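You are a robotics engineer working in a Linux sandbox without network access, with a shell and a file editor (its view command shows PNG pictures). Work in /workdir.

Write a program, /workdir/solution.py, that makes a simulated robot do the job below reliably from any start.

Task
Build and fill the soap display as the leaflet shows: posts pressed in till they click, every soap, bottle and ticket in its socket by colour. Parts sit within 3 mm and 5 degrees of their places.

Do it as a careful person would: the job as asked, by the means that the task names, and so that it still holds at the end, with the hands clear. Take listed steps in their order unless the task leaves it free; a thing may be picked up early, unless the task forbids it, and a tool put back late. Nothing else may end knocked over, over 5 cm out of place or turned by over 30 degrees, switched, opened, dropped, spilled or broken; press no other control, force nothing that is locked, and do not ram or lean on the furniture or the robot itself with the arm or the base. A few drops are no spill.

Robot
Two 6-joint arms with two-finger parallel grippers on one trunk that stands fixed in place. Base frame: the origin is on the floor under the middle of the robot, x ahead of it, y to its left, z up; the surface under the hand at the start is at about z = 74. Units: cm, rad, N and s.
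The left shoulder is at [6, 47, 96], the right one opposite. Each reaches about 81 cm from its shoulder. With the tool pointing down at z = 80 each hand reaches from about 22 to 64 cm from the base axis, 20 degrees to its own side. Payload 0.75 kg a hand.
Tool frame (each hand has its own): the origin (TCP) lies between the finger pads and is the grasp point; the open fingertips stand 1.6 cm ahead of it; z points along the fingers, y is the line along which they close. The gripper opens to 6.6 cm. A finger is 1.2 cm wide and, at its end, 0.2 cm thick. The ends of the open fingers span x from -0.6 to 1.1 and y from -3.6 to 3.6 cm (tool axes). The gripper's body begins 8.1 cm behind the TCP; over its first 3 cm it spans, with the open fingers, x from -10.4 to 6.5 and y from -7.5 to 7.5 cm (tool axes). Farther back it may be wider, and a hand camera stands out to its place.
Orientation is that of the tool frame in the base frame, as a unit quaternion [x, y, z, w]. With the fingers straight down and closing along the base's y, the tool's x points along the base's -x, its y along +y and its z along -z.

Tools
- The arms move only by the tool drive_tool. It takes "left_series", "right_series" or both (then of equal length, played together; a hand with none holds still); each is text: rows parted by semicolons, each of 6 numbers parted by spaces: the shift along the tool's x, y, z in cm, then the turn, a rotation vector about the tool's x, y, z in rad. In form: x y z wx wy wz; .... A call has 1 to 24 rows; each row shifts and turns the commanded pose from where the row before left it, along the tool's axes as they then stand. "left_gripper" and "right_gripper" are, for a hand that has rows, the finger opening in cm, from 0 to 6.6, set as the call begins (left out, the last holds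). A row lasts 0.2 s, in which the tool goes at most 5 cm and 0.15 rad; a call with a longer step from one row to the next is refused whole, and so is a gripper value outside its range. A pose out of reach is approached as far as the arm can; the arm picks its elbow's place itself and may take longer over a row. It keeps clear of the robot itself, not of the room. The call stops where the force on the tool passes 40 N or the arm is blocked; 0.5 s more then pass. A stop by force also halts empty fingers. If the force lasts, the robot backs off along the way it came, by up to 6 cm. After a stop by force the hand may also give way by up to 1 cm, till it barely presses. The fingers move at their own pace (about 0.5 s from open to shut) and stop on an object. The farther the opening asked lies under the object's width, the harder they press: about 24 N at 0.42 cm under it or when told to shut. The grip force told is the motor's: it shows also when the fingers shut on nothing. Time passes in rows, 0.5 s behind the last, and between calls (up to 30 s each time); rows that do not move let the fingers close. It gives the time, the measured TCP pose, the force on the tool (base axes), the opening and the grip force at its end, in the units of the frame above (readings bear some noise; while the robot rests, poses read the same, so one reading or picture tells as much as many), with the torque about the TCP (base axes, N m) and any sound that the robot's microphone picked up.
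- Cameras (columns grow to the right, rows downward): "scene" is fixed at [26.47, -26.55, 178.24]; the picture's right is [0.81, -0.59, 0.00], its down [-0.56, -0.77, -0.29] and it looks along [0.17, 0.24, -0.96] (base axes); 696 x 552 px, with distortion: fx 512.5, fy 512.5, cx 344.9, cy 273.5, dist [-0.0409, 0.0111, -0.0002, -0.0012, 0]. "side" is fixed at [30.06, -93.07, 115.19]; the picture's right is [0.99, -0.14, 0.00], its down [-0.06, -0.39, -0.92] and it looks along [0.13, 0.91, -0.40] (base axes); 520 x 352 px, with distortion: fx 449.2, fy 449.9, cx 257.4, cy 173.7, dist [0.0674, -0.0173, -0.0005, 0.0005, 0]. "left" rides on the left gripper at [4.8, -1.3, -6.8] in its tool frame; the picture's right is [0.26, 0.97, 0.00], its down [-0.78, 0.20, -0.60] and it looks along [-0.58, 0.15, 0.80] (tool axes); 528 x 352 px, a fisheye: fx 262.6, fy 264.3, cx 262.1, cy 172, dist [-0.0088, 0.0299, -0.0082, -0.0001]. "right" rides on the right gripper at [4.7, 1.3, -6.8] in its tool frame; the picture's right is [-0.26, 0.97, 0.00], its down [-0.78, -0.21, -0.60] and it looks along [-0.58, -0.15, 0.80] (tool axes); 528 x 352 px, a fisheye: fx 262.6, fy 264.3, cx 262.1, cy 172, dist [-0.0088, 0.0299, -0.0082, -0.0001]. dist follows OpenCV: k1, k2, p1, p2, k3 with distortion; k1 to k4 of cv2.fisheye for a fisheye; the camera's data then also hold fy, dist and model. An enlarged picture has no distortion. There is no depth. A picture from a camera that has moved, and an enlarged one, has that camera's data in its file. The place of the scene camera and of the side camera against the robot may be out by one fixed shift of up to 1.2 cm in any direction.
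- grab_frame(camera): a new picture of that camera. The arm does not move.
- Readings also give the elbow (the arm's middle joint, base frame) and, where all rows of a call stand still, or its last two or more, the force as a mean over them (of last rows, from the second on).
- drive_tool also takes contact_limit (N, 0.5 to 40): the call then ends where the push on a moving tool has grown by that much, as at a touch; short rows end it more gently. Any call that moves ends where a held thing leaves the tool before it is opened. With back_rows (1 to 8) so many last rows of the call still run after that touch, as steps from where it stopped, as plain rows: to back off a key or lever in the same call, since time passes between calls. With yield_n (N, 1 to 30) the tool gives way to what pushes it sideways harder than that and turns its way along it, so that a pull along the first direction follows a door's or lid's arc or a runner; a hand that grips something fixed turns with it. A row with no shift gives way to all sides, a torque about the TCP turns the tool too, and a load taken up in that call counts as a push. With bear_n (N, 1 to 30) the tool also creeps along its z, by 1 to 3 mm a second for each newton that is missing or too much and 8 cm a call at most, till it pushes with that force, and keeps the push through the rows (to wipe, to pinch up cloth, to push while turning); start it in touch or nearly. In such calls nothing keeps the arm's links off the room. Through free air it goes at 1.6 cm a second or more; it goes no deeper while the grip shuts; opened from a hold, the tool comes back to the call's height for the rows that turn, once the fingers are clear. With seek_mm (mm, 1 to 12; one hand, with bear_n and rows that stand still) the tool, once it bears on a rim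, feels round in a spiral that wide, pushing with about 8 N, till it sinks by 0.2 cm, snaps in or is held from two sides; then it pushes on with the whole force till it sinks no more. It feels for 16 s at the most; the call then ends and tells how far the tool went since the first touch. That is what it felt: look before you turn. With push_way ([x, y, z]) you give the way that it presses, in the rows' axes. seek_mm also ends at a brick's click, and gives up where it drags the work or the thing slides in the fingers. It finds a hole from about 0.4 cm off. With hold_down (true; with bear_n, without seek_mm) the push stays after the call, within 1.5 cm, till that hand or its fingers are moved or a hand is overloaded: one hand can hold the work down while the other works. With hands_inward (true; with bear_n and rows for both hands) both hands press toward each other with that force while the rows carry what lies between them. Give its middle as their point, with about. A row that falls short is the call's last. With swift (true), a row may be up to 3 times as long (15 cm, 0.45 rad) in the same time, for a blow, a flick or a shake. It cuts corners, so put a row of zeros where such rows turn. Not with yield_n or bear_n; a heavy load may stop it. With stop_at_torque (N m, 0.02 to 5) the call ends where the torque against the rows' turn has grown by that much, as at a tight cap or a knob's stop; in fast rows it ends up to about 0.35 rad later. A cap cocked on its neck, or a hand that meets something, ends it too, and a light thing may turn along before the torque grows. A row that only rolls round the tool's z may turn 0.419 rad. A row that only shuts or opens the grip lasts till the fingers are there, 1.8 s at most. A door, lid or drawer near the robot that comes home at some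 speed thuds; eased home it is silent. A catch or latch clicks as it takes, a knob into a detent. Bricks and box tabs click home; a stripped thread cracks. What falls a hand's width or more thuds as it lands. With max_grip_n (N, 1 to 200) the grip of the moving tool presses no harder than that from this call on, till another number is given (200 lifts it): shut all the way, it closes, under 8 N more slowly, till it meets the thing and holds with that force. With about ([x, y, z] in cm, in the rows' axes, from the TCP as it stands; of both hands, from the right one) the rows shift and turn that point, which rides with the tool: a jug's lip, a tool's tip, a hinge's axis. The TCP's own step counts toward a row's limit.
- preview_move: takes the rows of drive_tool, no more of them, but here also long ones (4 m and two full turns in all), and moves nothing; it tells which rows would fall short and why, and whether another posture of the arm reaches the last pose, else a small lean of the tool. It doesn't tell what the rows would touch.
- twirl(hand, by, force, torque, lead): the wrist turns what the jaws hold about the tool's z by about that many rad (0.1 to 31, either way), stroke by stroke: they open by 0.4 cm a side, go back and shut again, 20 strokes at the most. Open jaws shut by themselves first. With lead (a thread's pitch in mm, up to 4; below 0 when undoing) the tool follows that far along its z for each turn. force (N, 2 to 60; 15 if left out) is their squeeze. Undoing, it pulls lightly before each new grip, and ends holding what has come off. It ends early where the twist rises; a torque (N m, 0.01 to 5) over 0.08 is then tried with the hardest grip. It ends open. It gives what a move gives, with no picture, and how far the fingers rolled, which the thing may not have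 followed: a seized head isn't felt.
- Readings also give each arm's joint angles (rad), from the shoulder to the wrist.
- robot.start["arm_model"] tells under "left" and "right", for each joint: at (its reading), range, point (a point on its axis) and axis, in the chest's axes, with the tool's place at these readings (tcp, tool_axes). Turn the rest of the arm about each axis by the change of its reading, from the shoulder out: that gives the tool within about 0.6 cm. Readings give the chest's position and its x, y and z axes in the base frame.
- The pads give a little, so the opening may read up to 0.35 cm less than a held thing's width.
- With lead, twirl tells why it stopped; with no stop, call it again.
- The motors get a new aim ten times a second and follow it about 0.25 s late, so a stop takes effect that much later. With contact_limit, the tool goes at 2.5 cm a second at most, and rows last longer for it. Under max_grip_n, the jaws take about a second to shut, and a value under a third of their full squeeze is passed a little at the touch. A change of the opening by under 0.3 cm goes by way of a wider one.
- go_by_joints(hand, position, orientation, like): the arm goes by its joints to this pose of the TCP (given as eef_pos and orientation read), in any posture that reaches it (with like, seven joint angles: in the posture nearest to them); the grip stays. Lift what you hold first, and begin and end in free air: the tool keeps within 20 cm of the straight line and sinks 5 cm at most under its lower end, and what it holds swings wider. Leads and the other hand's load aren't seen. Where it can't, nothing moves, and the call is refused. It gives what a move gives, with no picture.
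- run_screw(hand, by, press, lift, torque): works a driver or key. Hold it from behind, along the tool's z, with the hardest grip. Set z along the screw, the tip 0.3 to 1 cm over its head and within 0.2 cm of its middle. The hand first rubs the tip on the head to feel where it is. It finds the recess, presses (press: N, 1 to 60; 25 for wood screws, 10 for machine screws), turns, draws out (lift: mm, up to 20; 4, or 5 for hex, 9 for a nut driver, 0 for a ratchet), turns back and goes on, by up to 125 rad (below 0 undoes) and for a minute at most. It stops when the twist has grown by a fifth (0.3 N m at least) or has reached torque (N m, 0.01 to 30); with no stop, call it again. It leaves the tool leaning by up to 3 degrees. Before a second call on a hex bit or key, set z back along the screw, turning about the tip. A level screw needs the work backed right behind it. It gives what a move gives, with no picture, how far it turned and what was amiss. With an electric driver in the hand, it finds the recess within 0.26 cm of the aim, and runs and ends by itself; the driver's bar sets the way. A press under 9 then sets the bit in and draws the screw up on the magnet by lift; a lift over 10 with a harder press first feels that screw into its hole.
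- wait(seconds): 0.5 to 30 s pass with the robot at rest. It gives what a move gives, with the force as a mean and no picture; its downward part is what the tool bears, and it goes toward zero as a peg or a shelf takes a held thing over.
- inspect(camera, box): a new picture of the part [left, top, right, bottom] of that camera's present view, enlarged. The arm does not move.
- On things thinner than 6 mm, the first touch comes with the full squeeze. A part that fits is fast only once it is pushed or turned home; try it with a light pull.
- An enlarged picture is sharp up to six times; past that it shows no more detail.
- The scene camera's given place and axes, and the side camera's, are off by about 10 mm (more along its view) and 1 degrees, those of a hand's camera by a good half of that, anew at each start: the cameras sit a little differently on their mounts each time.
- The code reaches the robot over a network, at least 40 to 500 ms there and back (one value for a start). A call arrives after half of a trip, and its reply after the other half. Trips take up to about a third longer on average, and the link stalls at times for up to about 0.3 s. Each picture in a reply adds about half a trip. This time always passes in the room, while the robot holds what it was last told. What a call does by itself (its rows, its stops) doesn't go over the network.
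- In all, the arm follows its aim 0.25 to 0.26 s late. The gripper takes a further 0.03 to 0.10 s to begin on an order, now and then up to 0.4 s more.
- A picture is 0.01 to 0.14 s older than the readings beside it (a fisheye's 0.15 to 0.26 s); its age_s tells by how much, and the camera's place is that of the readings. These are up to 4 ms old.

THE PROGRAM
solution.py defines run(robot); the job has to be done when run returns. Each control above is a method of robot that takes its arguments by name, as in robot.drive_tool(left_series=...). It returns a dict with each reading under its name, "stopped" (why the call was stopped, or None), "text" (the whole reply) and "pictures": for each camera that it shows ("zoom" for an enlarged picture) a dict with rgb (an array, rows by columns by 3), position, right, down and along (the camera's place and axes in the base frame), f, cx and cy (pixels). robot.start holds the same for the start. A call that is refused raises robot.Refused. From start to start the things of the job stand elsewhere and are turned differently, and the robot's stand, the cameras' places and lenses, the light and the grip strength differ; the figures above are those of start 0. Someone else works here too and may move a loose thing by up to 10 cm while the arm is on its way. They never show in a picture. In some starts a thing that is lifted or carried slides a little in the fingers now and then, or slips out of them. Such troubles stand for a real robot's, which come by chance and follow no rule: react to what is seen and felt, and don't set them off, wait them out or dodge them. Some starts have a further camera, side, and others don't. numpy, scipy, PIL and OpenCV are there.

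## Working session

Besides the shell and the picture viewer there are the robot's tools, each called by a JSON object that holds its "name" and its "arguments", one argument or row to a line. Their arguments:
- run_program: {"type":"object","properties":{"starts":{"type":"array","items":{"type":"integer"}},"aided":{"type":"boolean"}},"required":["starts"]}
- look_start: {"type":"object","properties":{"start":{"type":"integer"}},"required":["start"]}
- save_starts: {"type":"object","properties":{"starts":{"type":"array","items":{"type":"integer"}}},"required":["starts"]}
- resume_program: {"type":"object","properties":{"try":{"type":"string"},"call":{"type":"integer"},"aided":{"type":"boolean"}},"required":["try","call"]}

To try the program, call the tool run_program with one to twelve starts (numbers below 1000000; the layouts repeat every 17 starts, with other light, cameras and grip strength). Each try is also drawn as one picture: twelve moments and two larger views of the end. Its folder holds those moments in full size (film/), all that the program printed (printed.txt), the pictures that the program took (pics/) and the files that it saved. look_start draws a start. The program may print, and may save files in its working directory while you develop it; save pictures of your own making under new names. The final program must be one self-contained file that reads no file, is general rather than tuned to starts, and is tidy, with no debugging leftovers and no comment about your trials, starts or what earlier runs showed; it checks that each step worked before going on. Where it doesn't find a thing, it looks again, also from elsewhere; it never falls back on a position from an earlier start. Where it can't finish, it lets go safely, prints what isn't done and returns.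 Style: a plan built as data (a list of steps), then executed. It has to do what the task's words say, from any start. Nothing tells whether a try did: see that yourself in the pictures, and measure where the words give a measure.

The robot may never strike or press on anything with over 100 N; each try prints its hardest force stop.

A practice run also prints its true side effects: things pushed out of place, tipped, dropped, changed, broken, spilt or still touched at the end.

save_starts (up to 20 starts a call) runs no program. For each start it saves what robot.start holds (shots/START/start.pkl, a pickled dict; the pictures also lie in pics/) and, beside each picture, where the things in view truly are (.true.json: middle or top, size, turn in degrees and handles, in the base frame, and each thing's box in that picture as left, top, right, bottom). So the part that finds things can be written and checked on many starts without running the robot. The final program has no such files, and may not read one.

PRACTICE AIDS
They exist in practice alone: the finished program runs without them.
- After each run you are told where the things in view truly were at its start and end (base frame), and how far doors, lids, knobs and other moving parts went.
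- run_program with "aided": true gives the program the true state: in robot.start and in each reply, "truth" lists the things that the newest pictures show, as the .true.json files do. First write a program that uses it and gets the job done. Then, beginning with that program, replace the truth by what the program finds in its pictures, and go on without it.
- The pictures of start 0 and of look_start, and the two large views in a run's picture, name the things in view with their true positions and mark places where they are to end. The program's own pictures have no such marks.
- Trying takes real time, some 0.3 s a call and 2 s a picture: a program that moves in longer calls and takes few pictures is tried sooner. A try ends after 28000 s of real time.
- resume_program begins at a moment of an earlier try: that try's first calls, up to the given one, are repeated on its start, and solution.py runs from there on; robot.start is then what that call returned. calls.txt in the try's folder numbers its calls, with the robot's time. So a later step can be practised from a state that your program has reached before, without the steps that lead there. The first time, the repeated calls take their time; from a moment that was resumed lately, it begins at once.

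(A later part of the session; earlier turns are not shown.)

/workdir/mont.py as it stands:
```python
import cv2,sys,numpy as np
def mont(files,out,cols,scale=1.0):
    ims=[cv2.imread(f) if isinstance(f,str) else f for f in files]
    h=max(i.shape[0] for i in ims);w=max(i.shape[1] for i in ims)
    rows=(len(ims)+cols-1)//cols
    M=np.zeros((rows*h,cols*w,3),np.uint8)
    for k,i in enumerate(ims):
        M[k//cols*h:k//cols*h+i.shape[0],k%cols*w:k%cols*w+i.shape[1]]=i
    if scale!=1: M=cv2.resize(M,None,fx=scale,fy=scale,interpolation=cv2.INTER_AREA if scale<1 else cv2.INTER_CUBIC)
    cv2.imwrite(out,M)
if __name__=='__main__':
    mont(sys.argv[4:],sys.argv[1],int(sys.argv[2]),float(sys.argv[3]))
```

{"name": "run_program", "arguments": {
  "starts": [0,3,6,9,11,16],
  "aided": true
}}

```text
start 0: the program ran to its end; ended at 7 s after 11 calls; force stops 0; side effects: none; picture: runs/004_start0/film.png
truly, at the start (base frame, cm): display base middle [50.8, -6.7, 75.1], turned -87.0 degrees; shelf support middle [35.2, -40.3, 74.6], turned 117.0 degrees; shelf support middle [45.7, -45.1, 74.6], turned 84.0 degrees; bottle shelf middle [33.6, -6.9, 74.9], turned 97.0 degrees; header board middle [58.0, -38.0, 77.9], turned -90.0 degrees; pink soap box middle [43.2, 24.6, 77.3], turned -72.0 degrees; pink price ticket middle [36.7, 12.5, 76.1], turned -90.0 degrees; yellow soap box middle [33.3, 23.4, 77.3], turned 20.0 degrees; yellow price ticket middle [48.1, 12.5, 76.1], turned -90.0 degrees; green soap box middle [56.2, 20.0, 77.3], turned 130.0 degrees; green price ticket middle [40.5, 12.5, 76.1], turned -90.0 degrees; blue soap box middle [63.4, 5.3, 77.3], turned -116.0 degrees; blue price ticket middle [32.9, 12.5, 76.1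], turned -90.0 degrees; purple soap box middle [49.8, 25.5, 77.3], turned 37.0 degrees; purple price ticket middle [44.3, 12.5, 76.1], turned -90.0 degrees; orange hand wash bottle middle [62.4, 27.2, 78.6], turned 4.0 degrees
truly, at the end (base frame, cm): display base middle [50.8, -6.7, 75.1], turned -87.0 degrees; shelf support middle [35.2, -40.3, 74.6], turned 117.0 degrees; shelf support middle [45.7, -45.1, 74.6], turned 84.0 degrees; bottle shelf middle [33.6, -6.9, 74.9], turned 97.0 degrees; header board middle [58.0, -38.0, 77.9], turned -90.0 degrees; pink soap box middle [43.2, 24.6, 77.3], turned -72.0 degrees; pink price ticket middle [36.7, 12.5, 76.1], turned -90.0 degrees; yellow soap box middle [33.3, 23.4, 77.3], turned 20.0 degrees; yellow price ticket middle [48.1, 12.5, 76.1], turned -90.0 degrees; green soap box middle [56.2, 20.0, 77.3], turned 130.0 degrees; green price ticket middle [40.5, 12.5, 76.1], turned -90.0 degrees; blue soap box middle [63.4, 5.3, 77.3], turned -116.0 degrees; blue price ticket middle [32.9, 12.5, 76.1], turned -90.0 degrees; purple soap box middle [49.8, 25.5, 77.3], turned 37.0 degrees; purple price ticket middle [44.3, 12.5, 76.1], turned -90.0 degrees; orange hand wash bottle middle [62.4, 27.2, 78.6], turned 4.0 degrees
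14.548074722290039

start 3: the program ran to its end; ended at 8 s after 11 calls; force stops 0; side effects: none; picture: runs/004_start3/film.png
truly, at the start (base frame, cm): display base middle [53.5, -4.0, 75.1], turned -90.0 degrees; shelf support middle [35.6, -38.8, 74.6], turned 74.0 degrees; shelf support middle [50.3, -39.7, 74.6], turned 72.0 degrees; bottle shelf middle [34.3, -2.3, 74.9], turned -91.0 degrees; header board middle [58.0, -33.0, 77.9], turned -90.0 degrees; pink soap box middle [65.2, 35.3, 77.3], turned -60.0 degrees; pink price ticket middle [36.7, 17.5, 76.1], turned -90.0 degrees; yellow soap box middle [29.3, 36.1, 77.3], turned -7.0 degrees; yellow price ticket middle [48.1, 17.5, 76.1], turned -90.0 degrees; green soap box middle [58.1, 18.6, 77.3], turned -121.0 degrees; green price ticket middle [40.5, 17.5, 76.1], turned -90.0 degrees; blue soap box middle [41.2, 9.2, 77.3], turned 83.0 degrees; blue price ticket middle [32.9, 17.5, 76.1], turned -90.0 degrees; purple soap box middle [62.6, 29.4, 77.3], turned -22.0 degrees; purple price ticket middle [44.3, 17.5, 76.1], turned -90.0 degrees; orange hand wash bottle middle [42.5, 35.4, 78.6], turned 135.0 degrees
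truly, at the end (base frame, cm): display base middle [53.5, -4.0, 75.1], turned -90.0 degrees; shelf support middle [35.6, -38.8, 74.6], turned 74.0 degrees; shelf support middle [50.3, -39.7, 74.6], turned 72.0 degrees; bottle shelf middle [34.3, -2.3, 74.9], turned -91.0 degrees; header board middle [58.0, -33.0, 77.9], turned -90.0 degrees; pink soap box middle [65.2, 35.3, 77.3], turned -60.0 degrees; pink price ticket middle [36.7, 17.5, 76.1], turned -90.0 degrees; yellow soap box middle [29.3, 36.1, 77.3], turned -7.0 degrees; yellow price ticket middle [48.1, 17.5, 76.1], turned -90.0 degrees; green soap box middle [58.1, 18.6, 77.3], turned -121.0 degrees; green price ticket middle [40.5, 17.5, 76.1], turned -90.0 degrees; blue soap box middle [41.2, 9.2, 77.3], turned 83.0 degrees; blue price ticket middle [32.9, 17.5, 76.1], turned -90.0 degrees; purple soap box middle [62.6, 29.4, 77.3], turned -22.0 degrees; purple price ticket middle [44.3, 17.5, 76.1], turned -90.0 degrees; orange hand wash bottle middle [42.5, 35.4, 78.6], turned 135.0 degrees
15.391207933425903

start 6: the program ran to its end; ended at 8 s after 11 calls; force stops 0; side effects: none; picture: runs/004_start6/film.png
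truly, at the start (base frame, cm): display base middle [52.7, -2.3, 75.1], turned -99.0 degrees; shelf support middle [32.7, -37.8, 74.6], turned 101.0 degrees; shelf support middle [49.5, -36.8, 74.6], turned 112.0 degrees; bottle shelf middle [31.9, -5.7, 74.9], turned -91.0 degrees; header board middle [58.0, -33.0, 77.9], turned -90.0 degrees; pink soap box middle [50.6, 28.9, 77.3], turned 102.0 degrees; pink price ticket middle [36.7, 17.5, 76.1], turned -90.0 degrees; yellow soap box middle [54.9, 17.5, 77.3], turned -133.0 degrees; yellow price ticket middle [48.1, 17.5, 76.1], turned -90.0 degrees; green soap box middle [58.8, 27.7, 77.3], turned -92.0 degrees; green price ticket middle [40.5, 17.5, 76.1], turned -90.0 degrees; blue soap box middle [29.1, 33.6, 77.3], turned 140.0 degrees; blue price ticket middle [32.9, 17.5, 76.1], turned -90.0 degrees; purple soap box middle [44.9, 32.9, 77.3], turned -136.0 degrees; purple price ticket middle [44.3, 17.5, 76.1], turned -90.0 degrees; orange hand wash bottle middle [42.5, 25.6, 78.6], turned -173.0 degrees
truly, at the end (base frame, cm): display base middle [52.7, -2.3, 75.1], turned -99.0 degrees; shelf support middle [32.7, -37.8, 74.6], turned 101.0 degrees; shelf support middle [49.5, -36.8, 74.6], turned 112.0 degrees; bottle shelf middle [31.9, -5.7, 74.9], turned -91.0 degrees; header board middle [58.0, -33.0, 77.9], turned -90.0 degrees; pink soap box middle [50.6, 28.9, 77.3], turned 102.0 degrees; pink price ticket middle [36.7, 17.5, 76.1], turned -90.0 degrees; yellow soap box middle [54.9, 17.5, 77.3], turned -133.0 degrees; yellow price ticket middle [48.1, 17.5, 76.1], turned -90.0 degrees; green soap box middle [58.8, 27.7, 77.3], turned -92.0 degrees; green price ticket middle [40.5,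 17.5, 76.1], turned -90.0 degrees; blue soap box middle [29.1, 33.6, 77.3], turned 140.0 degrees; blue price ticket middle [32.9, 17.5, 76.1], turned -90.0 degrees; purple soap box middle [44.9, 32.9, 77.3], turned -136.0 degrees; purple price ticket middle [44.3, 17.5, 76.1], turned -90.0 degrees; orange hand wash bottle middle [42.5, 25.6, 78.6], turned -173.0 degrees
14.212246179580688

start 9: the program ran to its end; ended at 10 s after 11 calls; force stops 0; side effects: none; picture: runs/004_start9/film.png
truly, at the start (base frame, cm): display base middle [49.8, 3.4, 75.1], turned 98.0 degrees; shelf support middle [34.9, -37.8, 74.6], turned 76.0 degrees; shelf support middle [50.4, -34.8, 74.6], turned 117.0 degrees; bottle shelf middle [31.8, -0.5, 74.9], turned 77.0 degrees; header board middle [58.0, -28.0, 77.9], turned -90.0 degrees; pink soap box middle [56.5, 28.2, 77.3], turned 82.0 degrees; pink price ticket middle [36.7, 22.5, 76.1], turned -90.0 degrees; yellow soap box middle [29.7, 43.5, 77.3], turned -19.0 degrees; yellow price ticket middle [48.1, 22.5, 76.1], turned -90.0 degrees; green soap box middle [41.2, 31.9, 77.3], turned -130.0 degrees; green price ticket middle [40.5, 22.5, 76.1], turned -90.0 degrees; blue soap box middle [30.4, 29.2, 77.3], turned 166.0 degrees; blue price ticket middle [32.9, 22.5, 76.1], turned -90.0 degrees; purple soap box middle [49.8, 30.2, 77.3], turned -51.0 degrees; purple price ticket middle [44.3, 22.5, 76.1], turned -90.0 degrees; orange hand wash bottle middle [44.6, 39.7, 78.6], turned -80.0 degrees
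truly, at the end (base frame, cm): display base middle [49.8, 3.4, 75.1], turned 98.0 degrees; shelf support middle [34.9, -37.8, 74.6], turned 76.0 degrees; shelf support middle [50.4, -34.8, 74.6], turned 117.0 degrees; bottle shelf middle [31.8, -0.5, 74.9], turned 77.0 degrees; header board middle [58.0, -28.0, 77.9], turned -90.0 degrees; pink soap box middle [56.5, 28.2, 77.3], turned 82.0 degrees; pink price ticket middle [36.7, 22.5, 76.1], turned -90.0 degrees; yellow soap box middle [29.7, 43.5, 77.3], turned -19.0 degrees; yellow price ticket middle [48.1, 22.5, 76.1], turned -90.0 degrees; green soap box middle [41.2, 31.9, 77.3], turned -130.0 degrees; green price ticket middle [40.5, 22.5, 76.1], turned -90.0 degrees; blue soap box middle [30.4, 29.2, 77.3], turned 166.0 degrees; blue price ticket middle [32.9, 22.5, 76.1], turned -90.0 degrees; purple soap box middle [49.8, 30.2, 77.3], turned -51.0 degrees; purple price ticket middle [44.3, 22.5, 76.1], turned -90.0 degrees; orange hand wash bottle middle [44.6, 39.7, 78.6], turned -80.0 degrees
17.52905011177063

start 11: the program ran to its end; ended at 9 s after 11 calls; force stops 0; side effects: none; picture: runs/004_start11/film.png
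truly, at the start (base frame, cm): display base middle [58.8, -3.7, 75.1], turned -90.0 degrees; shelf support middle [38.8, -40.2, 74.6], turned 90.0 degrees; shelf support middle [55.7, -39.9, 74.6], turned 56.0 degrees; bottle shelf middle [43.4, -2.9, 74.9], turned -80.0 degrees; header board middle [63.0, -33.0, 77.9], turned -90.0 degrees; pink soap box middle [33.8, 3.2, 77.3], turned -87.0 degrees; pink price ticket middle [41.7, 17.5, 76.1], turned -90.0 degrees; yellow soap box middle [54.9, 24.4, 77.3], turned 130.0 degrees; yellow price ticket middle [53.1, 17.5, 76.1], turned -90.0 degrees; green soap box middle [69.4, 17.1, 77.3], turned -91.0 degrees; green price ticket middle [45.5, 17.5, 76.1], turned -90.0 degrees; blue soap box middle [40.3, 28.5, 77.3], turned -126.0 degrees; blue price ticket middle [37.9, 17.5, 76.1], turned -90.0 degrees; purple soap box middle [47.9, 31.2, 77.3], turned -167.0 degrees; purple price ticket middle [49.3, 17.5, 76.1], turned -90.0 degrees; orange hand wash bottle middle [56.0, 31.2, 78.6], turned -116.0 degrees
truly, at the end (base frame, cm): display base middle [58.8, -3.7, 75.1], turned -90.0 degrees; shelf support middle [38.8, -40.2, 74.6], turned 90.0 degrees; shelf support middle [55.7, -39.9, 74.6], turned 56.0 degrees; bottle shelf middle [43.4, -2.9, 74.9], turned -80.0 degrees; header board middle [63.0, -33.0, 77.9], turned -90.0 degrees; pink soap box middle [33.8, 3.2, 77.3], turned -87.0 degrees; pink price ticket middle [41.7, 17.5, 76.1], turned -90.0 degrees; yellow soap box middle [54.9, 24.4, 77.3], turned 130.0 degrees; yellow price ticket middle [53.1, 17.5, 76.1], turned -90.0 degrees; green soap box middle [69.4, 17.1, 77.3], turned -91.0 degrees; green price ticket middle [45.5, 17.5, 76.1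], turned -90.0 degrees; blue soap box middle [40.3, 28.5, 77.3], turned -126.0 degrees; blue price ticket middle [37.9, 17.5, 76.1], turned -90.0 degrees; purple soap box middle [47.9, 31.2, 77.3], turned -167.0 degrees; purple price ticket middle [49.3, 17.5, 76.1], turned -90.0 degrees; orange hand wash bottle middle [56.0, 31.2, 78.6], turned -116.0 degrees
16.1392822265625

start 16: the program ran to its end; ended at 13 s after 11 calls; force stops 0; side effects: none; picture: runs/004_start16/film.png
truly, at the start (base frame, cm): display base middle [44.3, -9.3, 75.1], turned -93.0 degrees; shelf support middle [30.6, -43.2, 74.6], turned 94.0 degrees; shelf support middle [43.3, -44.4, 74.6], turned 116.0 degrees; bottle shelf middle [28.8, -5.3, 74.9], turned -84.0 degrees; header board middle [53.0, -38.0, 77.9], turned -90.0 degrees; pink soap box middle [37.1, 30.9, 77.3], turned 40.0 degrees; pink price ticket middle [31.7, 12.5, 76.1], turned -90.0 degrees; yellow soap box middle [49.9, 9.4, 77.3], turned 178.0 degrees; yellow price ticket middle [43.1, 12.5, 76.1], turned -90.0 degrees; green soap box middle [54.6, 16.7, 77.3], turned 87.0 degrees; green price ticket middle [35.5, 12.5, 76.1], turned -90.0 degrees; blue soap box middle [55.5, 31.7, 77.3], turned -15.0 degrees; blue price ticket middle [27.9, 12.5, 76.1], turned -90.0 degrees; purple soap box middle [37.3, 21.7, 77.3], turned 1.0 degrees; purple price ticket middle [39.3, 12.5, 76.1], turned -90.0 degrees; orange hand wash bottle middle [46.4, 24.6, 78.6], turned 80.0 degrees
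truly, at the end (base frame, cm): display base middle [44.3, -9.3, 75.1], turned -93.0 degrees; shelf support middle [30.6, -43.2, 74.6], turned 94.0 degrees; shelf support middle [43.3, -44.4, 74.6], turned 116.0 degrees; bottle shelf middle [28.8, -5.3, 74.9], turned -84.0 degrees; header board middle [53.0, -38.0, 77.9], turned -90.0 degrees; pink soap box middle [37.1, 30.9, 77.3], turned 40.0 degrees; pink price ticket middle [31.7, 12.5, 76.1], turned -90.0 degrees; yellow soap box middle [49.9, 9.4, 77.3], turned 178.0 degrees; yellow price ticket middle [43.1, 12.5, 76.1], turned -90.0 degrees; green soap box middle [54.6, 16.7, 77.3], turned 87.0 degrees; green price ticket middle [35.5, 12.5, 76.1], turned -90.0 degrees; blue soap box middle [55.5, 31.7, 77.3], turned -15.0 degrees; blue price ticket middle [27.9, 12.5, 76.1], turned -90.0 degrees; purple soap box middle [37.3, 21.7, 77.3], turned 1.0 degrees; purple price ticket middle [39.3, 12.5, 76.1], turned -90.0 degrees; orange hand wash bottle middle [46.4, 24.6, 78.6], turned 80.0 degrees
17.901283740997314
```

```bash
cd /workdir; ls -la --time-style=full-iso runs/*/data.pkl runs/*/solution.py
```

```text
-rw-r--r-- 1 agent agent      772 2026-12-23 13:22:04.391777252 +0000 runs/002_start1/solution.py
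-rw-r--r-- 1 agent agent     1376 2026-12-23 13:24:22.954367496 +0000 runs/003_start1/solution.py
-rw-r--r-- 1 agent agent 10328903 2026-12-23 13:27:07.208474674 +0000 runs/004_start0/data.pkl
-rw-r--r-- 1 agent agent     1534 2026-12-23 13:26:51.877147538 +0000 runs/004_start0/solution.py
-rw-r--r-- 1 agent agent 10328902 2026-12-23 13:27:08.542584326 +0000 runs/004_start11/data.pkl
-rw-r--r-- 1 agent agent     1534 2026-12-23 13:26:51.600691906 +0000 runs/004_start11/solution.py
-rw-r--r-- 1 agent agent 10328904 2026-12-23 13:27:35.370585608 +0000 runs/004_start16/data.pkl
-rw-r--r-- 1 agent agent     1534 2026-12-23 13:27:16.795991960 +0000 runs/004_start16/solution.py
-rw-r--r-- 1 agent agent 10328902 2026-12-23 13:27:08.575706721 +0000 runs/004_start3/data.pkl
-rw-r--r-- 1 agent agent     1534 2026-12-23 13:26:52.393524258 +0000 runs/004_start3/solution.py
-rw-r--r-- 1 agent agent 10328905 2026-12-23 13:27:30.886585394 +0000 runs/004_start6/data.pkl
-rw-r--r-- 1 agent agent     1534 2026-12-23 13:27:15.893017065 +0000 runs/004_start6/solution.py
-rw-r--r-- 1 agent agent 10328903 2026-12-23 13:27:09.658692805 +0000 runs/004_start9/data.pkl
-rw-r--r-- 1 agent agent     1534 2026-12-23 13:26:51.287774170 +0000 runs/004_start9/solution.py
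```

```bash
cd /workdir; cat > /tmp/a.py <<'E'
import pickle,sys,numpy as np,cv2
sys.path.insert(0,'.')
from mont import mont
def g(p):
    i=p['rgb'][:,:,::-1].astype(float); return np.clip(i*150/np.percentile(i,75),0,255).astype(np.uint8)
D={s:pickle.load(open(f'runs/004_start{s}/data.pkl','rb')) for s in [0,3,6,9,11,16]}
mont([g(D[s]['scene']) for s in D],'v/a.png',3,0.85)
mont([g(D[s]['leaf']) for s in D],'v/b.png',6,0.4)
mont([g(D[s]['posts']) for s in [0,9,16]],'v/c.png',3,0.9)
print(type(D[0]['truth']))
E
python3 /tmp/a.py
```

```text
<class 'list'>
```

View /workdir/v/a.png

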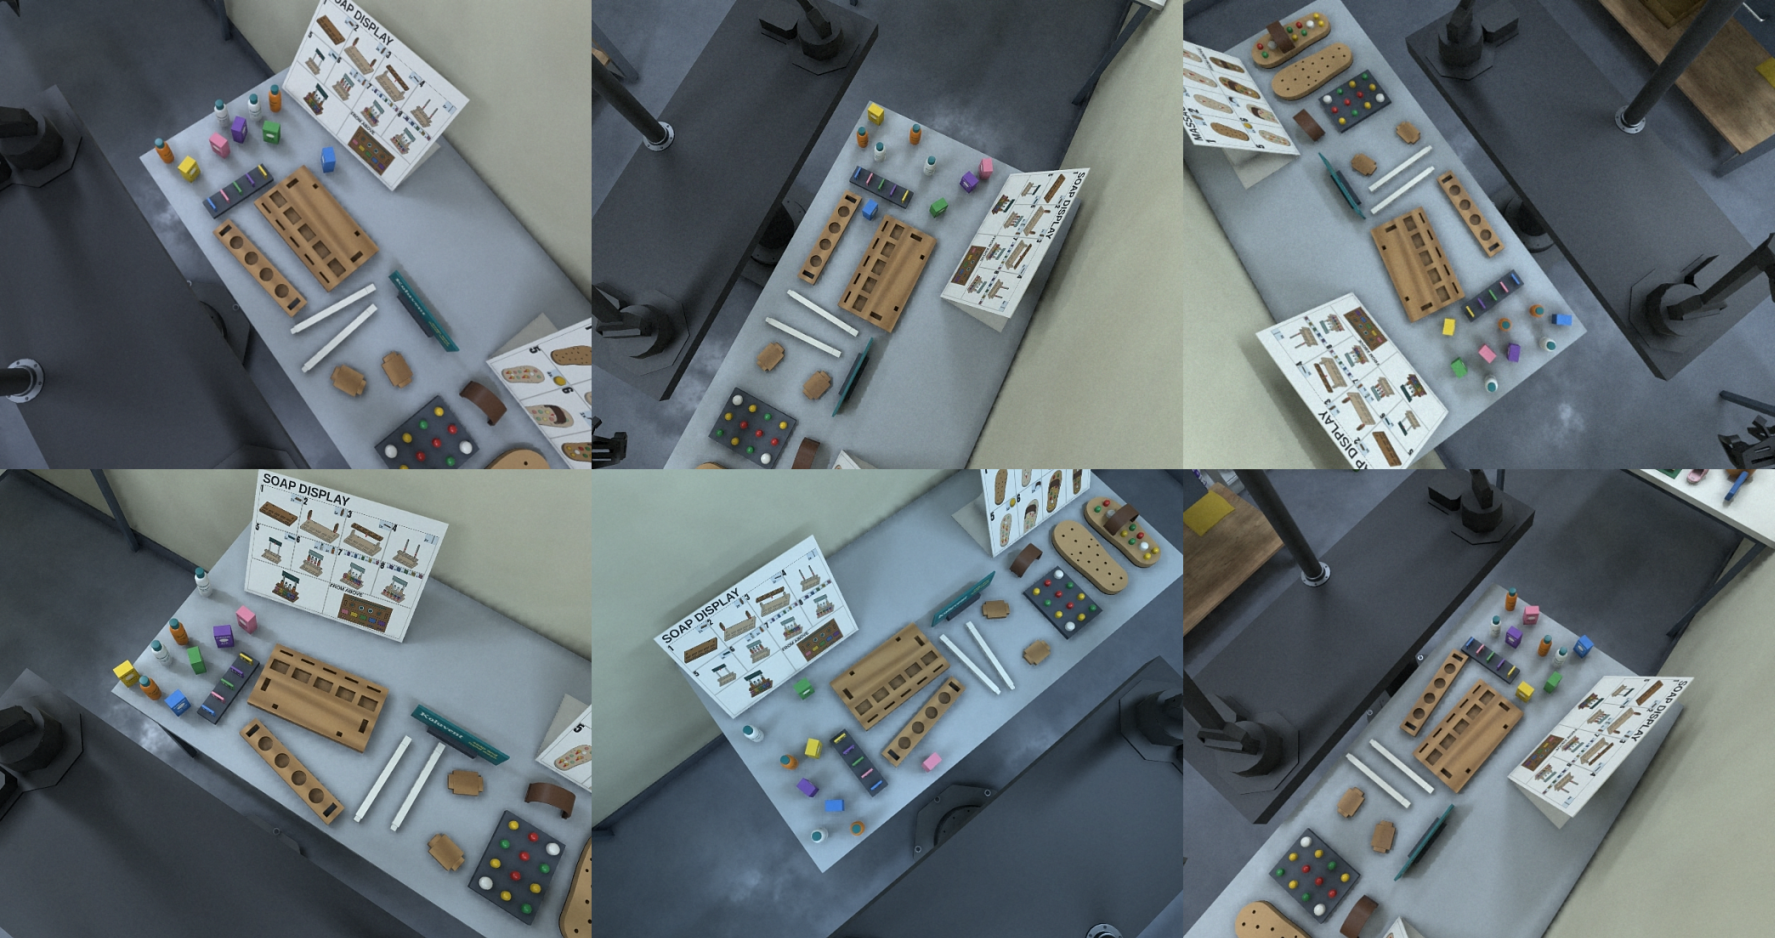

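View /workdir/v/b.png

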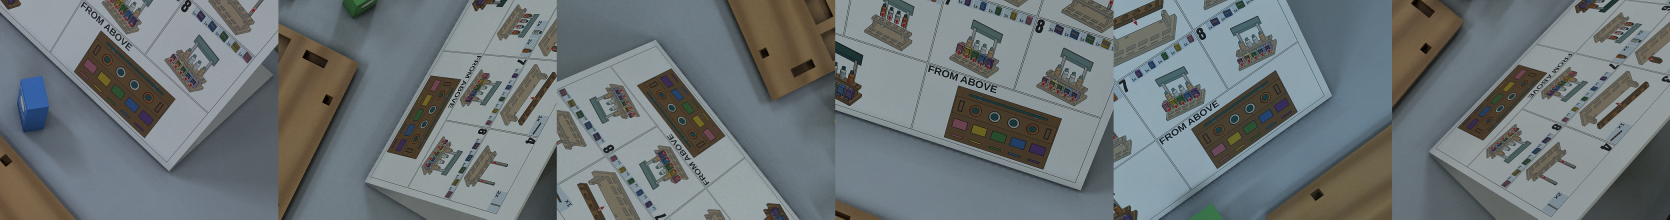

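View /workdir/v/c.png

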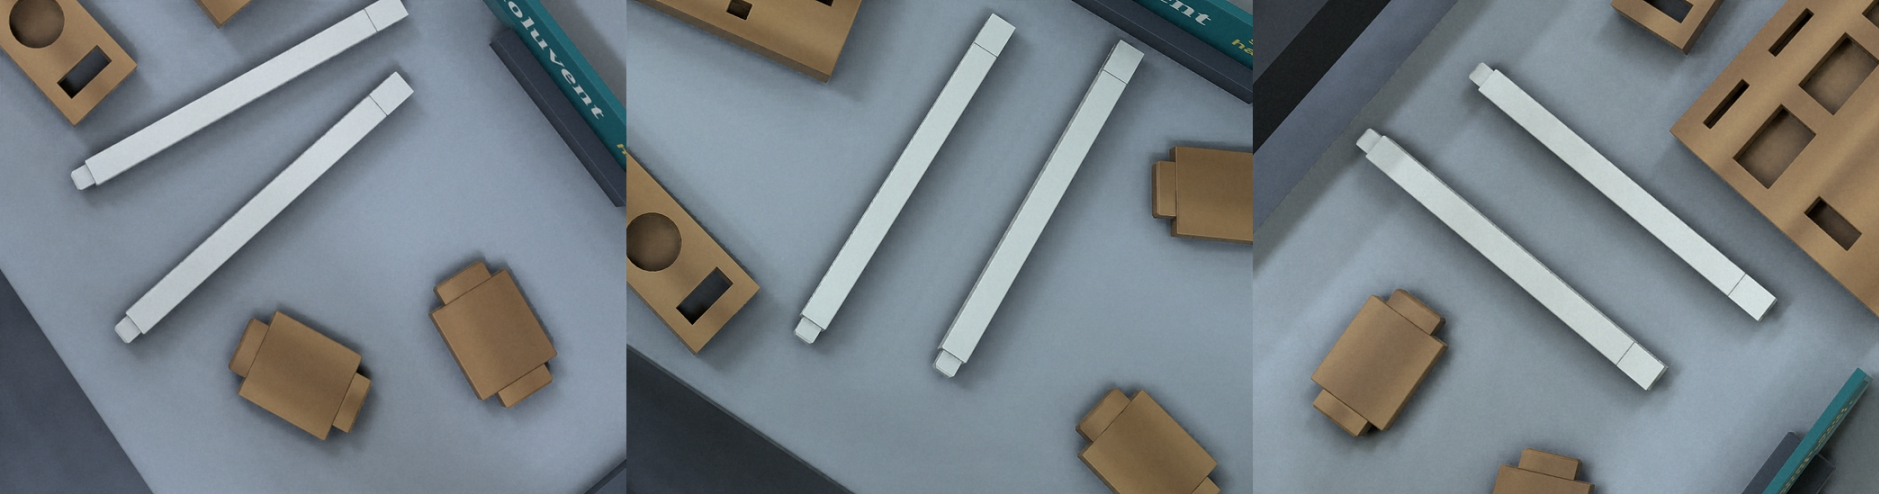

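{"name": "look_start", "arguments": {
  "start": 9
}}

```text
time: 0.0
left_eef_pos: [36.3, 20.65, 99.43]
left_orientation: [0.001, 1.0, 0.007, -0.009]
left_ft_force: [0.0, -0.6, 0.1]
left_torque: [-0.05, -0.03, -0.05]
left_gripper_width: 6.6
left_grip_force: 0.2
left_joint angles: [0.716, 0.175, 0.0, 1.569, 0.0, 1.422, 0.712]
left_elbow: [14.29, 39.71, 124.49]
right_eef_pos: [33.86, -9.56, 98.43]
right_orientation: [-0.002, 1.0, -0.009, -0.005]
right_ft_force: [0.0, 0.8, -0.2]
right_torque: [0.02, -0.03, 0.0]
right_gripper_width: 6.6
right_grip_force: 0.1
right_joint angles: [0.932, 0.401, 0.0, 1.265, -0.002, 1.496, 0.927]
right_elbow: [16.29, -33.21, 121.31]
chest position: [0.0, -0.0, 95.99]
chest axes: [[1.0, 0.0004, 0.0], [-0.0004, 1.0, 0.0], [0.0, 0.0, 1.0]]
pictures: runs/005_start9/pics/000_scene.png, runs/005_start9/pics/000_right.png, runs/005_start9/pics/000_left.png, runs/005_start9/pics/000_side.png
```

```bash
cd /workdir; python3 mont.py v/a.png 2 1 runs/005_start9/pics/000_scene.png runs/005_start9/pics/000_side.png
```

```text
(no output)
```

View /workdir/v/a.png

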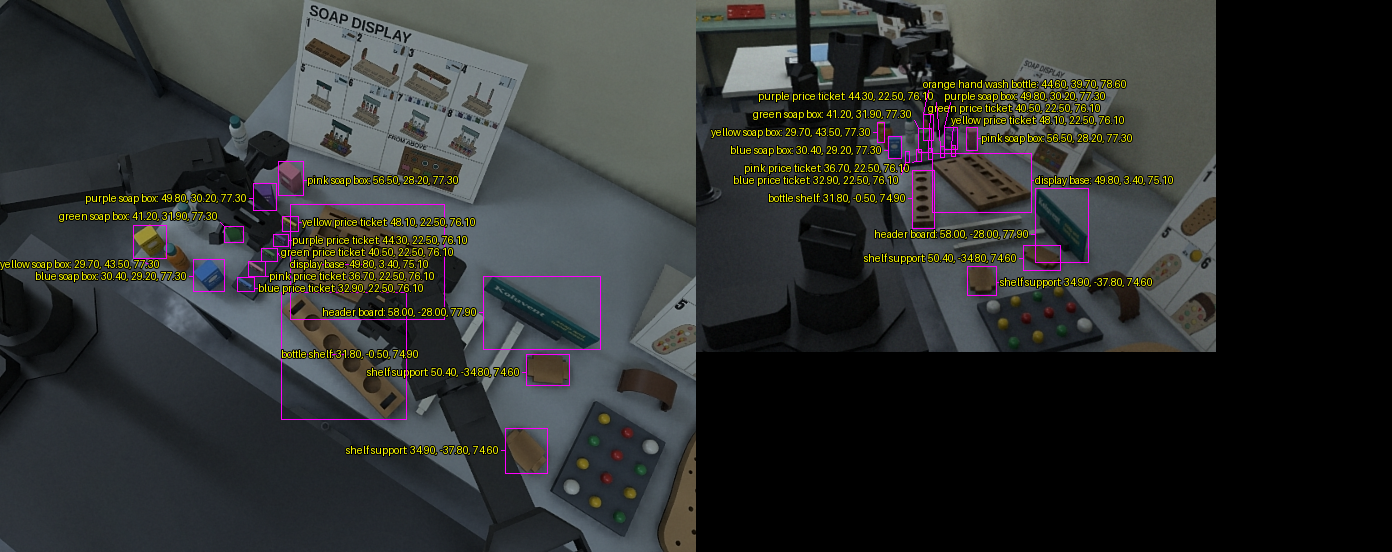

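```bash
cd /workdir; mkdir -p src dev; cat > src/a_geom.py <<'E'
import itertools
import math

import cv2
import numpy as np
from scipy.spatial.transform import Rotation

cv2.setNumThreads(1)

# ---------------------------------------------------------------- geometry (cm, rad)

EX, EY, EZ = np.eye(3)


def unit(v):
    v = np.asarray(v, float)
    return v / np.maximum(np.linalg.norm(v, axis=-1, keepdims=True), 1e-12)


def norm(v):
    return float(np.linalg.norm(v))


def rot(vector):
    return cv2.Rodrigues(np.asarray(vector, float))[0]


def rotvec(R):
    return Rotation.from_matrix(R).as_rotvec()


def pose(p=(0, 0, 0), R=None):
    T = np.eye(4)
    T[:3, 3] = p
    if R is not None:
        T[:3, :3] = R
    return T


def inv(T):
    return pose(-T[:3, :3].T @ T[:3, 3], T[:3, :3].T)


def apply(T, points):
    return np.asarray(points, float) @ T[:3, :3].T + T[:3, 3]


def shifted(T, by):
    return pose(T[:3, 3] + by, T[:3, :3])


def turned(T, vector, about):
    """T turned by a rotation vector about a point, both in the outer frame."""
    R = rot(vector)
    return pose(about + R @ (T[:3, 3] - about), R @ T[:3, :3])


def nudged(T, step):
    """T shifted by step[:3] and turned about its own origin by step[3:], in outer axes."""
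    return pose(T[:3, 3] + step[:3], rot(step[3:]) @ T[:3, :3])


def gap(A, B):
    """The step that nudges A to B."""
    return np.r_[B[:3, 3] - A[:3, 3], rotvec(B[:3, :3] @ A[:3, :3].T)]


def wrap(angle, period=2 * math.pi):
    return (angle + period / 2) % period - period / 2


def heading(v):
    return math.atan2(v[1], v[0])
E
cat > dev/meas.py <<'E'
import sys,pickle
sys.path.insert(0,'/workdir')
exec(open('/workdir/src/a_geom.py').read())
from scipy.optimize import least_squares
from scipy.ndimage import map_coordinates
def camT(p): return pose(p['position'],Rotation.from_matrix(np.c_[p['right'],p['down'],p['along']]).as_matrix())
def proj(p,T,X):
    c=apply(inv(T),X); return c[:,:2]/c[:,2:]*p['f']+[p['cx'],p['cy']]
def wood(p):
    i=cv2.GaussianBlur(p['rgb'].astype(np.float32),(0,0),1)+3
    return (np.log(i[...,0]/i[...,2])>0.25).astype(np.uint8)
def edgepts(img,a,b,R,n=20):
    t=np.linspace(.15,.85,n)[:,None];P=a+(b-a)*t;d=unit(b-a);N=np.array([-d[1],d[0]])
    s=np.arange(-R,R+.01,.25);Q=P[:,None]+s[:,None]*N
    pr=np.stack([map_coordinates(img[...,c],[Q[...,1],Q[...,0]],order=1,mode='nearest') for c in range(3)],-1)
    g=np.linalg.norm(pr[:,6:]-pr[:,:-6],axis=-1);k=g.argmax(1)
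    return P+s[k+3][:,None]*N
out=[]
for s in [0,3,6,9,11,16]:
    D=pickle.load(open(f'/workdir/runs/004_start{s}/data.pkl','rb'))
    for key,name,(L,W,H) in [('base','display base',(29,16.4,2.2)),('shelf','bottle shelf',(28.4,5.2,1.8))]:
        p=D[key];t=[t for t in D['truth'] if t['name']==name][0]
        B=pose(np.array(t['centre'])+[0,0,H/2],rot(EZ*np.radians(t['yaw'])))
        C=np.array([[-L/2,-W/2,0],[L/2,-W/2,0],[L/2,W/2,0],[-L/2,W/2,0]])
        T=camT(p);m=wood(p);uv=proj(p,T,apply(B,C))
        tm=np.zeros(m.shape,np.float32);cv2.fillPoly(tm,[uv.astype(np.int32)],1)
        r=cv2.matchTemplate(np.pad(m.astype(np.float32),90),tm,cv2.TM_CCORR);sh=np.array(cv2.minMaxLoc(r)[3])-90
        T=turned(T,T[:3,:3]@np.array([sh[1],-sh[0],0])/p['f'],T[:3,3])
        img=cv2.GaussianBlur(np.sqrt(p['rgb'].astype(np.float32)),(0,0),.8)
        for R in [9,4,2]:
            uv=proj(p,T,apply(B,C));E=[edgepts(img,uv[i],uv[(i+1)%4],R) for i in range(4)]
            def res(x):
                uv=proj(p,nudged(T,x),apply(B,C));o=[]
                for i in range(4):
                    d=unit(uv[(i+1)%4]-uv[i]);o.append((E[i]-uv[i])@[-d[1],d[0]])
                return np.r_[np.concatenate(o),gap(camT(p),nudged(T,x))/[1,1,1,.015,.015,.015]]
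            T=nudged(T,least_squares(res,np.zeros(6),loss='soft_l1').x)
        gx,gy=np.meshgrid(np.arange(-15,15,.02),np.arange(W/2+.5,-W/2-.5,-.02))
        uv=proj(p,T,apply(B,np.c_[gx.ravel(),gy.ravel(),0*gx.ravel()])).astype(np.float32).reshape(*gx.shape,2)
        im=cv2.remap(p['rgb'],uv[...,0],uv[...,1],cv2.INTER_CUBIC).astype(float)
        out.append((key,im/im.mean()*100))
        print(s,key,gap(camT(p),T).round(3))
M=[]
for key,W in [('base',16.4),('shelf',5.2)]:
    im=np.clip(np.mean([i for k,i in out if k==key],0),0,255).astype(np.uint8)[...,::-1].copy()
    for x in range(-14,15):
        for y in range(-8,9): cv2.circle(im,(int((x+15)*50),int((W/2+.5-y)*50)),3 if x%5==0 and y%5==0 else 1,(255,255,0),-1)
    M.append(im)
cv2.imwrite('/workdir/v/a.png',np.vstack(M))
E
python3 dev/meas.py
```

```text
0 base [ 5.06  -5.352 -0.191  0.016  0.042  0.008]
0 shelf [-0.029 -0.818  0.836 -0.029 -0.002 -0.002]
3 base [-3.580e-01 -1.203e+00  3.227e+00  2.000e-02  5.000e-03  1.000e-03]
3 shelf [ 0.006 -0.135  3.43   0.012  0.009 -0.007]
6 base [-0.243  0.83  -0.071  0.003  0.008 -0.005]
6 shelf [-0.445  0.339 -0.004  0.01   0.008  0.003]
9 base [-6.600e-01 -3.460e-01  1.061e+00  0.000e+00  1.000e-03 -3.100e-02]
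9 shelf [-4.690e-01 -1.610e-01  1.048e+00 -4.000e-03  1.000e-03 -2.000e-02]
11 base [ 4.644  4.044 -0.764 -0.045  0.039 -0.007]
11 shelf [-0.031 -0.044  0.193 -0.006  0.001  0.003]
16 base [-0.663 -0.473  0.198 -0.002 -0.002 -0.003]
16 shelf [ 0.028  0.064  0.056 -0.007  0.003 -0.002]
```

View /workdir/v/a.png

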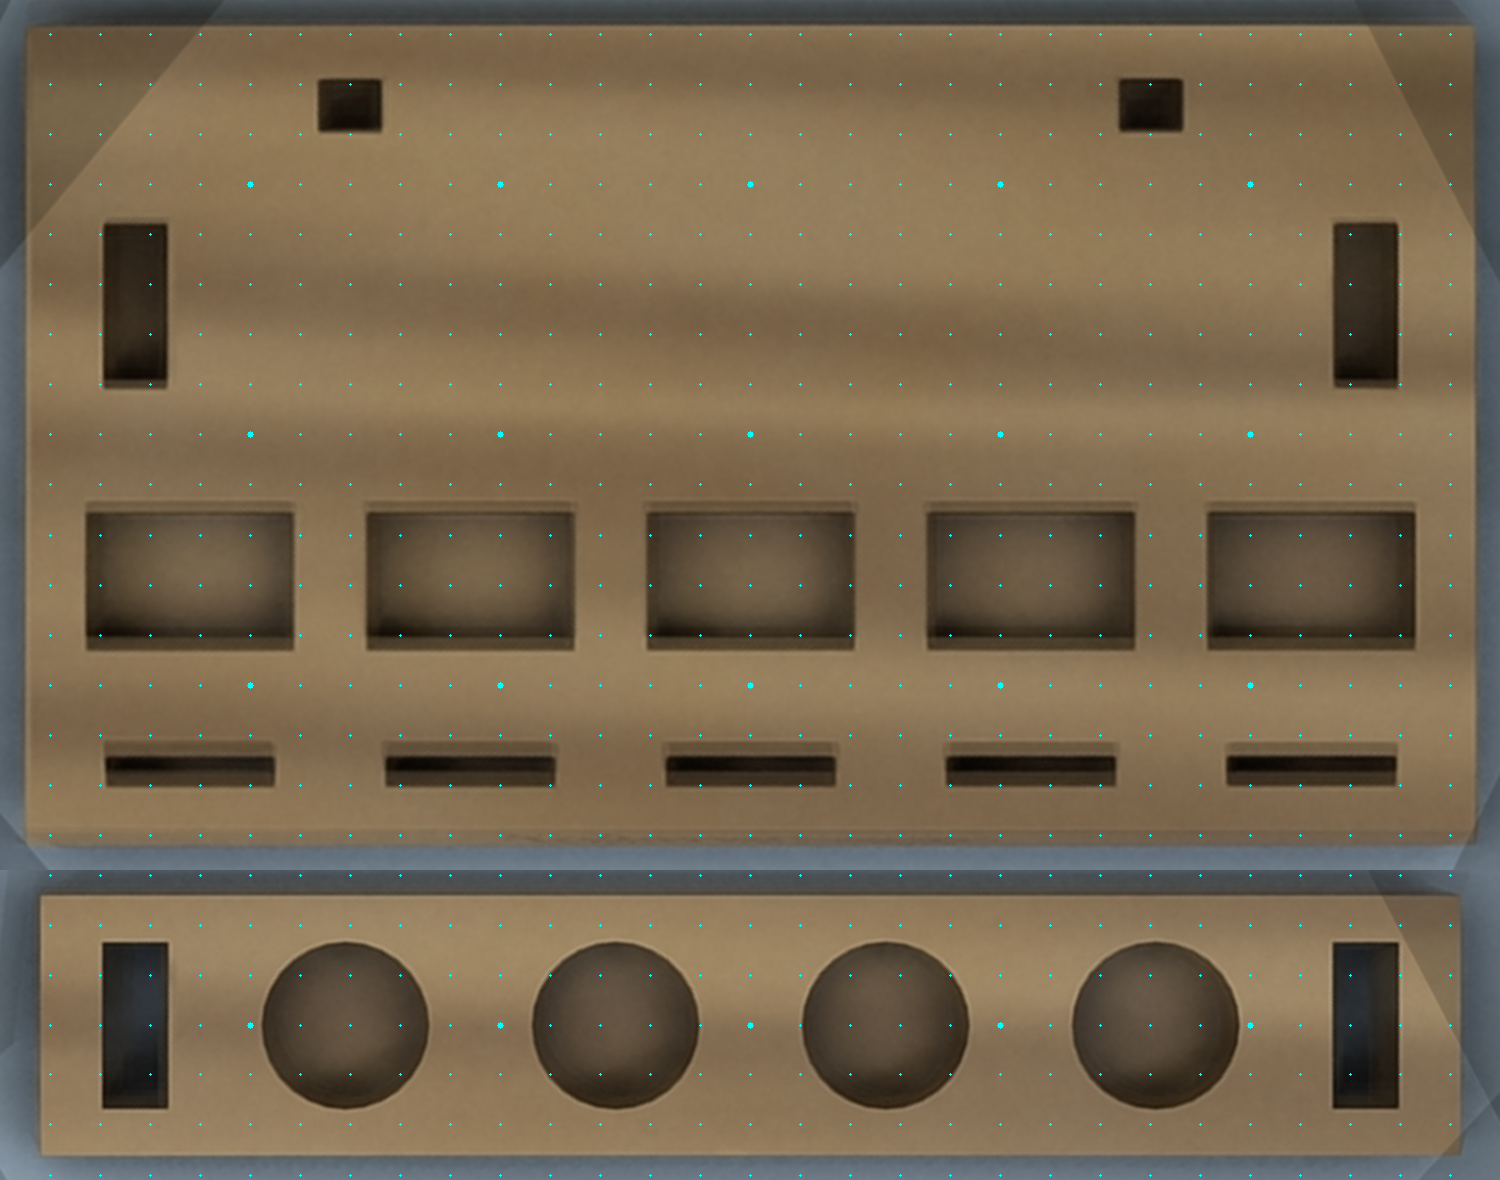

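```bash
cd /workdir; cat > src/b_kin.py <<'E'


# ---------------------------------------------------------------- arm kinematics

JOINTS = [0, 1, 3, 4, 5, 6]  # the third of the seven readings is a locked joint


def about_y(a):
    c, s = math.cos(a), math.sin(a)
    return np.array([[c, 0, s], [0, 1, 0], [-s, 0, c]])


def about_z(a):
    c, s = math.cos(a), math.sin(a)
    return np.array([[c, -s, 0], [s, c, 0], [0, 0, 1]])


class Chain:
    """Waist, shoulder, elbow and a roll-pitch-roll wrist, sized from the robot's own arm model."""

    def __init__(self, model, chest):
        points = np.array(model["point"], float)[JOINTS]
        at = np.array(model["at"], float)[JOINTS]
        self.limits = np.array(model["range"], float)[JOINTS]
        self.mirror = float(np.sign(model["axis"][0][2]))
        self.root = chest @ pose(points[1])
        self.from_base = inv(self.root)
        self.shoulder = self.root[:3, 3]
        upper = about_z(-self.mirror * at[0]) @ (points[2] - points[1])
        self.upper = norm(upper)
        self.crook = math.atan2(upper[0], upper[2]) - at[1]
        self.fore = norm(points[4] - points[2])
        self.hand = norm(np.array(model["tcp"]) - points[4])

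    def links(self, q):
        """The tool pose, a point on each joint's axis, and the axes."""
        m = self.mirror
        R0 = self.root[:3, :3] @ about_z(m * q[0])
        elbow = self.shoulder + self.upper * (R0 @ about_y(q[1] + self.crook))[:, 2]
        R1 = R0 @ about_y(q[1] + q[2]) @ about_z(m * q[3])
        wrist = elbow + self.fore * R1[:, 2]
        R2 = R1 @ about_y(q[4]) @ about_z(m * q[5])
        points = np.array([self.shoulder, self.shoulder, elbow, wrist, wrist, wrist])
        axes = np.array([m * R0[:, 2], R0[:, 1], R0[:, 1], m * R1[:, 2], R1[:, 1], m * R2[:, 2]])
        return pose(wrist + self.hand * R2[:, 2], R2), points, axes

    def forward(self, q):
        return self.links(q)[0]

    def jacobian(self, q):
        T, points, axes = self.links(q)
        return np.vstack([np.cross(axes, T[:3, 3] - points).T, axes.T])

    def postures(self, T, spare=0.06):
        """All joint sets that reach T with some range to spare."""
        T = self.from_base @ T
        w = T[:3, 3] - self.hand * T[:3, 2]
        cosine = (w @ w - self.upper ** 2 - self.fore ** 2) / (2 * self.upper * self.fore)
        if abs(cosine) > math.cos(3 * spare):
            return []
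        bend = math.acos(cosine)
        waist = math.atan2(w[1], w[0])
        lean = math.atan2(math.hypot(w[0], w[1]), w[2]) - math.atan2(
            self.fore * math.sin(bend), self.upper + self.fore * cosine)
        W = (about_z(waist) @ about_y(lean + bend)).T @ T[:3, :3]
        pitch = math.acos(max(-1, min(1, W[2, 2])))
        first, last = math.atan2(W[1, 2], W[0, 2]), math.atan2(W[2, 1], -W[2, 0])
        m, found = self.mirror, []
        for flip, sign in ((0, 1), (math.pi, -1)):
            q = np.array([m * waist, lean - self.crook, bend + self.crook,
                          m * wrap(first + flip), sign * pitch, m * wrap(last + flip)])
            if np.all(q > self.limits[:, 0] + spare) and np.all(q < self.limits[:, 1] - spare):
                found.append(q)
        return found

    def nearest(self, T, q, spare=0.02):
        found = self.postures(T, spare)
        return min(found, key=lambda p: norm(p - q)) if found else None
E
cat > dev/rec.py <<'E'


# ---- development recorder
import pickle, time, builtins, traceback
class Rec:
    def __init__(self, robot):
        self._r=robot; self.start=robot.start; self.Refused=robot.Refused
        self._f=open('calls.pkl','wb'); self.n=0; self.t=0; self._save('start',{},robot.start)
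    def _save(self,name,k,r):
        r=dict(r)
        if r.get('pictures'):
            r['pictures']={c:dict(p,rgb=cv2.imencode('.png',p['rgb'],[cv2.IMWRITE_PNG_COMPRESSION,1])[1]) for c,p in r['pictures'].items()}
        pickle.dump((name,k,r),self._f); self._f.flush()
    def __getattr__(self,name):
        fn=getattr(self._r,name)
        def call(**k):
            r=fn(**k); self.n+=1; self.t=r.get('time',self.t); self._save(name,k,r); return r
        return call
_logf=None
def log(*a):
    global _logf
    if _logf is None: _logf=open('log.txt','w')
    with np.printoptions(precision=3,suppress=True,linewidth=200):
        builtins.print(*[round(x,3) if isinstance(x,float) else x for x in a],file=_logf,flush=True)
E
cat > dev/lib.py <<'E'
import glob,pickle,sys,os,json
for _f in sorted(glob.glob('/workdir/src/*.py')): exec(compile(open(_f).read(),_f,'exec'))
sys.path.insert(0,'/workdir')
from mont import mont
np.set_printoptions(precision=3,suppress=True,linewidth=200)
def calls(run):
    f=open(glob.glob(f'/workdir/runs/*{run}')[0]+'/calls.pkl','rb');out=[]
    while True:
        try: out.append(pickle.load(f))
        except Exception: return out
def pic(c,cam=None):
    p=c[2]['pictures'];p=dict(p[cam] if cam else list(p.values())[0])
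    p['rgb']=cv2.imdecode(p['rgb'],1);return p
def show(p,level=150):
    i=(p['rgb'] if isinstance(p,dict) else p)[:,:,::-1].astype(float); return np.ascontiguousarray(np.clip(i*level/np.percentile(i,80),0,255).astype(np.uint8))
def chains(st):
    ch=pose(st['chest position'],np.array(st['chest axes']).T)
    return {s:Chain(st['arm_model'][s],ch) for s in('left','right')}
def readT(r,s): return pose(r[s+'_eef_pos'],Rotation.from_quat(r[s+'_orientation']).as_matrix())
E
cat > /tmp/a.py <<'E'
exec(open('/workdir/dev/lib.py').read())
for n in [0,9,5]:
  st=pickle.load(open(f'/workdir/shots/{n}/start.pkl','rb'))
  for s,c in chains(st).items():
    q=np.array(st['arm_model'][s]['at'])[JOINTS]
    p=st['pictures'][s]
    M=inv(readT(st,s))@pose(p['position'],np.c_[p['right'],p['down'],p['along']])
    print(round(c.upper,3),round(c.fore,3),round(c.hand,3),round(c.crook,4),gap(c.forward(q),readT(st,s)),c.nearest(readT(st,s),q)-q,M[:3,3],M[:3,2],p['f'])
E
python3 /tmp/a.py
cat > /tmp/e.py <<'E'
def run(robot):
    robot=Rec(robot);st=robot.start
    ch=pose(st['chest position'],np.array(st['chest axes']).T)
    C={s:Chain(st['arm_model'][s],ch) for s in('left','right')}
    def go(s,T,q=None):
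        k={}
        if q is not None: k['like']=[float(v) for v in np.insert(q,2,0)]
        try: return robot.go_by_joints(hand=s,position=T[:3,3].tolist(),orientation=Rotation.from_matrix(T[:3,:3]).as_quat().tolist(),**k)
        except robot.Refused as e: log('refused',e)
    park=lambda s: go(s,C[s].forward([-.9,0,1.5,0,1.5,0]),[-.9,0,1.5,0,1.5,0])
    park('left');park('right')
    p=robot.grab_frame(camera='scene')['pictures']['scene']
    T={t['name']:t for t in st['truth']};B=np.array(T['display base']['centre'])
    d=B-p['position'];u=p['cx']+p['f']*(d@p['right'])/(d@p['along']);v=p['cy']+p['f']*(d@p['down'])/(d@p['along']);h=p['f']*19/norm(d)
    robot.inspect(camera='scene',box=[int(u-h),int(v-h),int(u+h),int(v+h)])
    rng=np.random.default_rng(0)
    for s in ('right','left'):
        p=st['pictures'][s]
        M=inv(pose(st[s+'_eef_pos'],Rotation.from_quat(st[s+'_orientation']).as_matrix()))@pose(p['position'],np.c_[p['right'],p['down'],p['along']])
        n=0;q0=np.array([.7,.3,1.3,0,1.2,.5])
        while n<30:
            z=unit([rng.normal(.2,.6),rng.normal(0,.7),-1]);x=unit(np.cross(about_z(rng.uniform(-2.5,2.5))@EY,z))
            Tt=pose(B+[rng.uniform(-25,8),rng.uniform(-25,25),rng.uniform(17,26)],np.c_[x,np.cross(z,x),z])
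            c=apply(inv(Tt@M),B)
            if c[2]<5 or abs(c[0]/c[2])>.3 or not -.4<c[1]/c[2]<-0.05: continue
            if apply(Tt,[[-12,0,-9],[7,0,-7],[0,8,-8],[0,-8,-8]])[:,0].max()>B[0]+14: continue
            q=C[s].nearest(Tt,q0,.12)
            if q is None or np.abs(q-q0).max()>1.6 or q[4]<.2: continue
            if go(s,Tt,q) is None: n+=1;continue
            q0=q;n+=1
            robot.wait(seconds=.5)
            robot.grab_frame(camera=s)
            if n%10==0: robot.inspect(camera=s,box=[60,0,330,180])
        park(s)
E
cat src/a_geom.py src/b_kin.py dev/rec.py /tmp/e.py > solution.py
```

```text
30.587 29.998 19.975 0.196 [ 0.003 -0.009 -0.017 -0.    -0.     0.001] [ 0.     0.     0.     0.    -0.     0.001] [ 4.809 -1.218 -6.706] [-0.577  0.153  0.802] 262.6
30.584 30.008 19.974 0.1959 [-0.042  0.     0.     0.    -0.001  0.   ] [ 0.001 -0.002  0.002 -0.    -0.002  0.001] [ 4.622  1.235 -6.822] [-0.576 -0.154  0.803] 262.6
30.585 30.001 19.965 0.1959 [-0.     0.005  0.027 -0.     0.     0.001] [-0.    -0.    -0.     0.     0.001  0.001] [ 4.728 -1.245 -6.684] [-0.578  0.152  0.802] 262.6
30.587 30.002 19.975 0.196 [ 0.008 -0.003  0.011 -0.    -0.002 -0.001] [ 0.    -0.001  0.001 -0.002 -0.001  0.002] [ 4.661  1.129 -6.605] [-0.576 -0.153  0.803] 262.6
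30.587 30.004 19.975 0.196 [ 0.026  0.011  0.011  0.001 -0.001  0.001] [-0.     0.001 -0.001 -0.001  0.001  0.001] [ 4.756 -1.224 -6.729] [-0.578  0.151  0.802] 262.6
30.583 30.002 19.974 0.1959 [ 0.025 -0.01  -0.007 -0.001 -0.001 -0.001] [ 0.    -0.     0.    -0.001 -0.001  0.001] [ 4.766  1.2   -6.843] [-0.577 -0.153  0.802] 262.6
```

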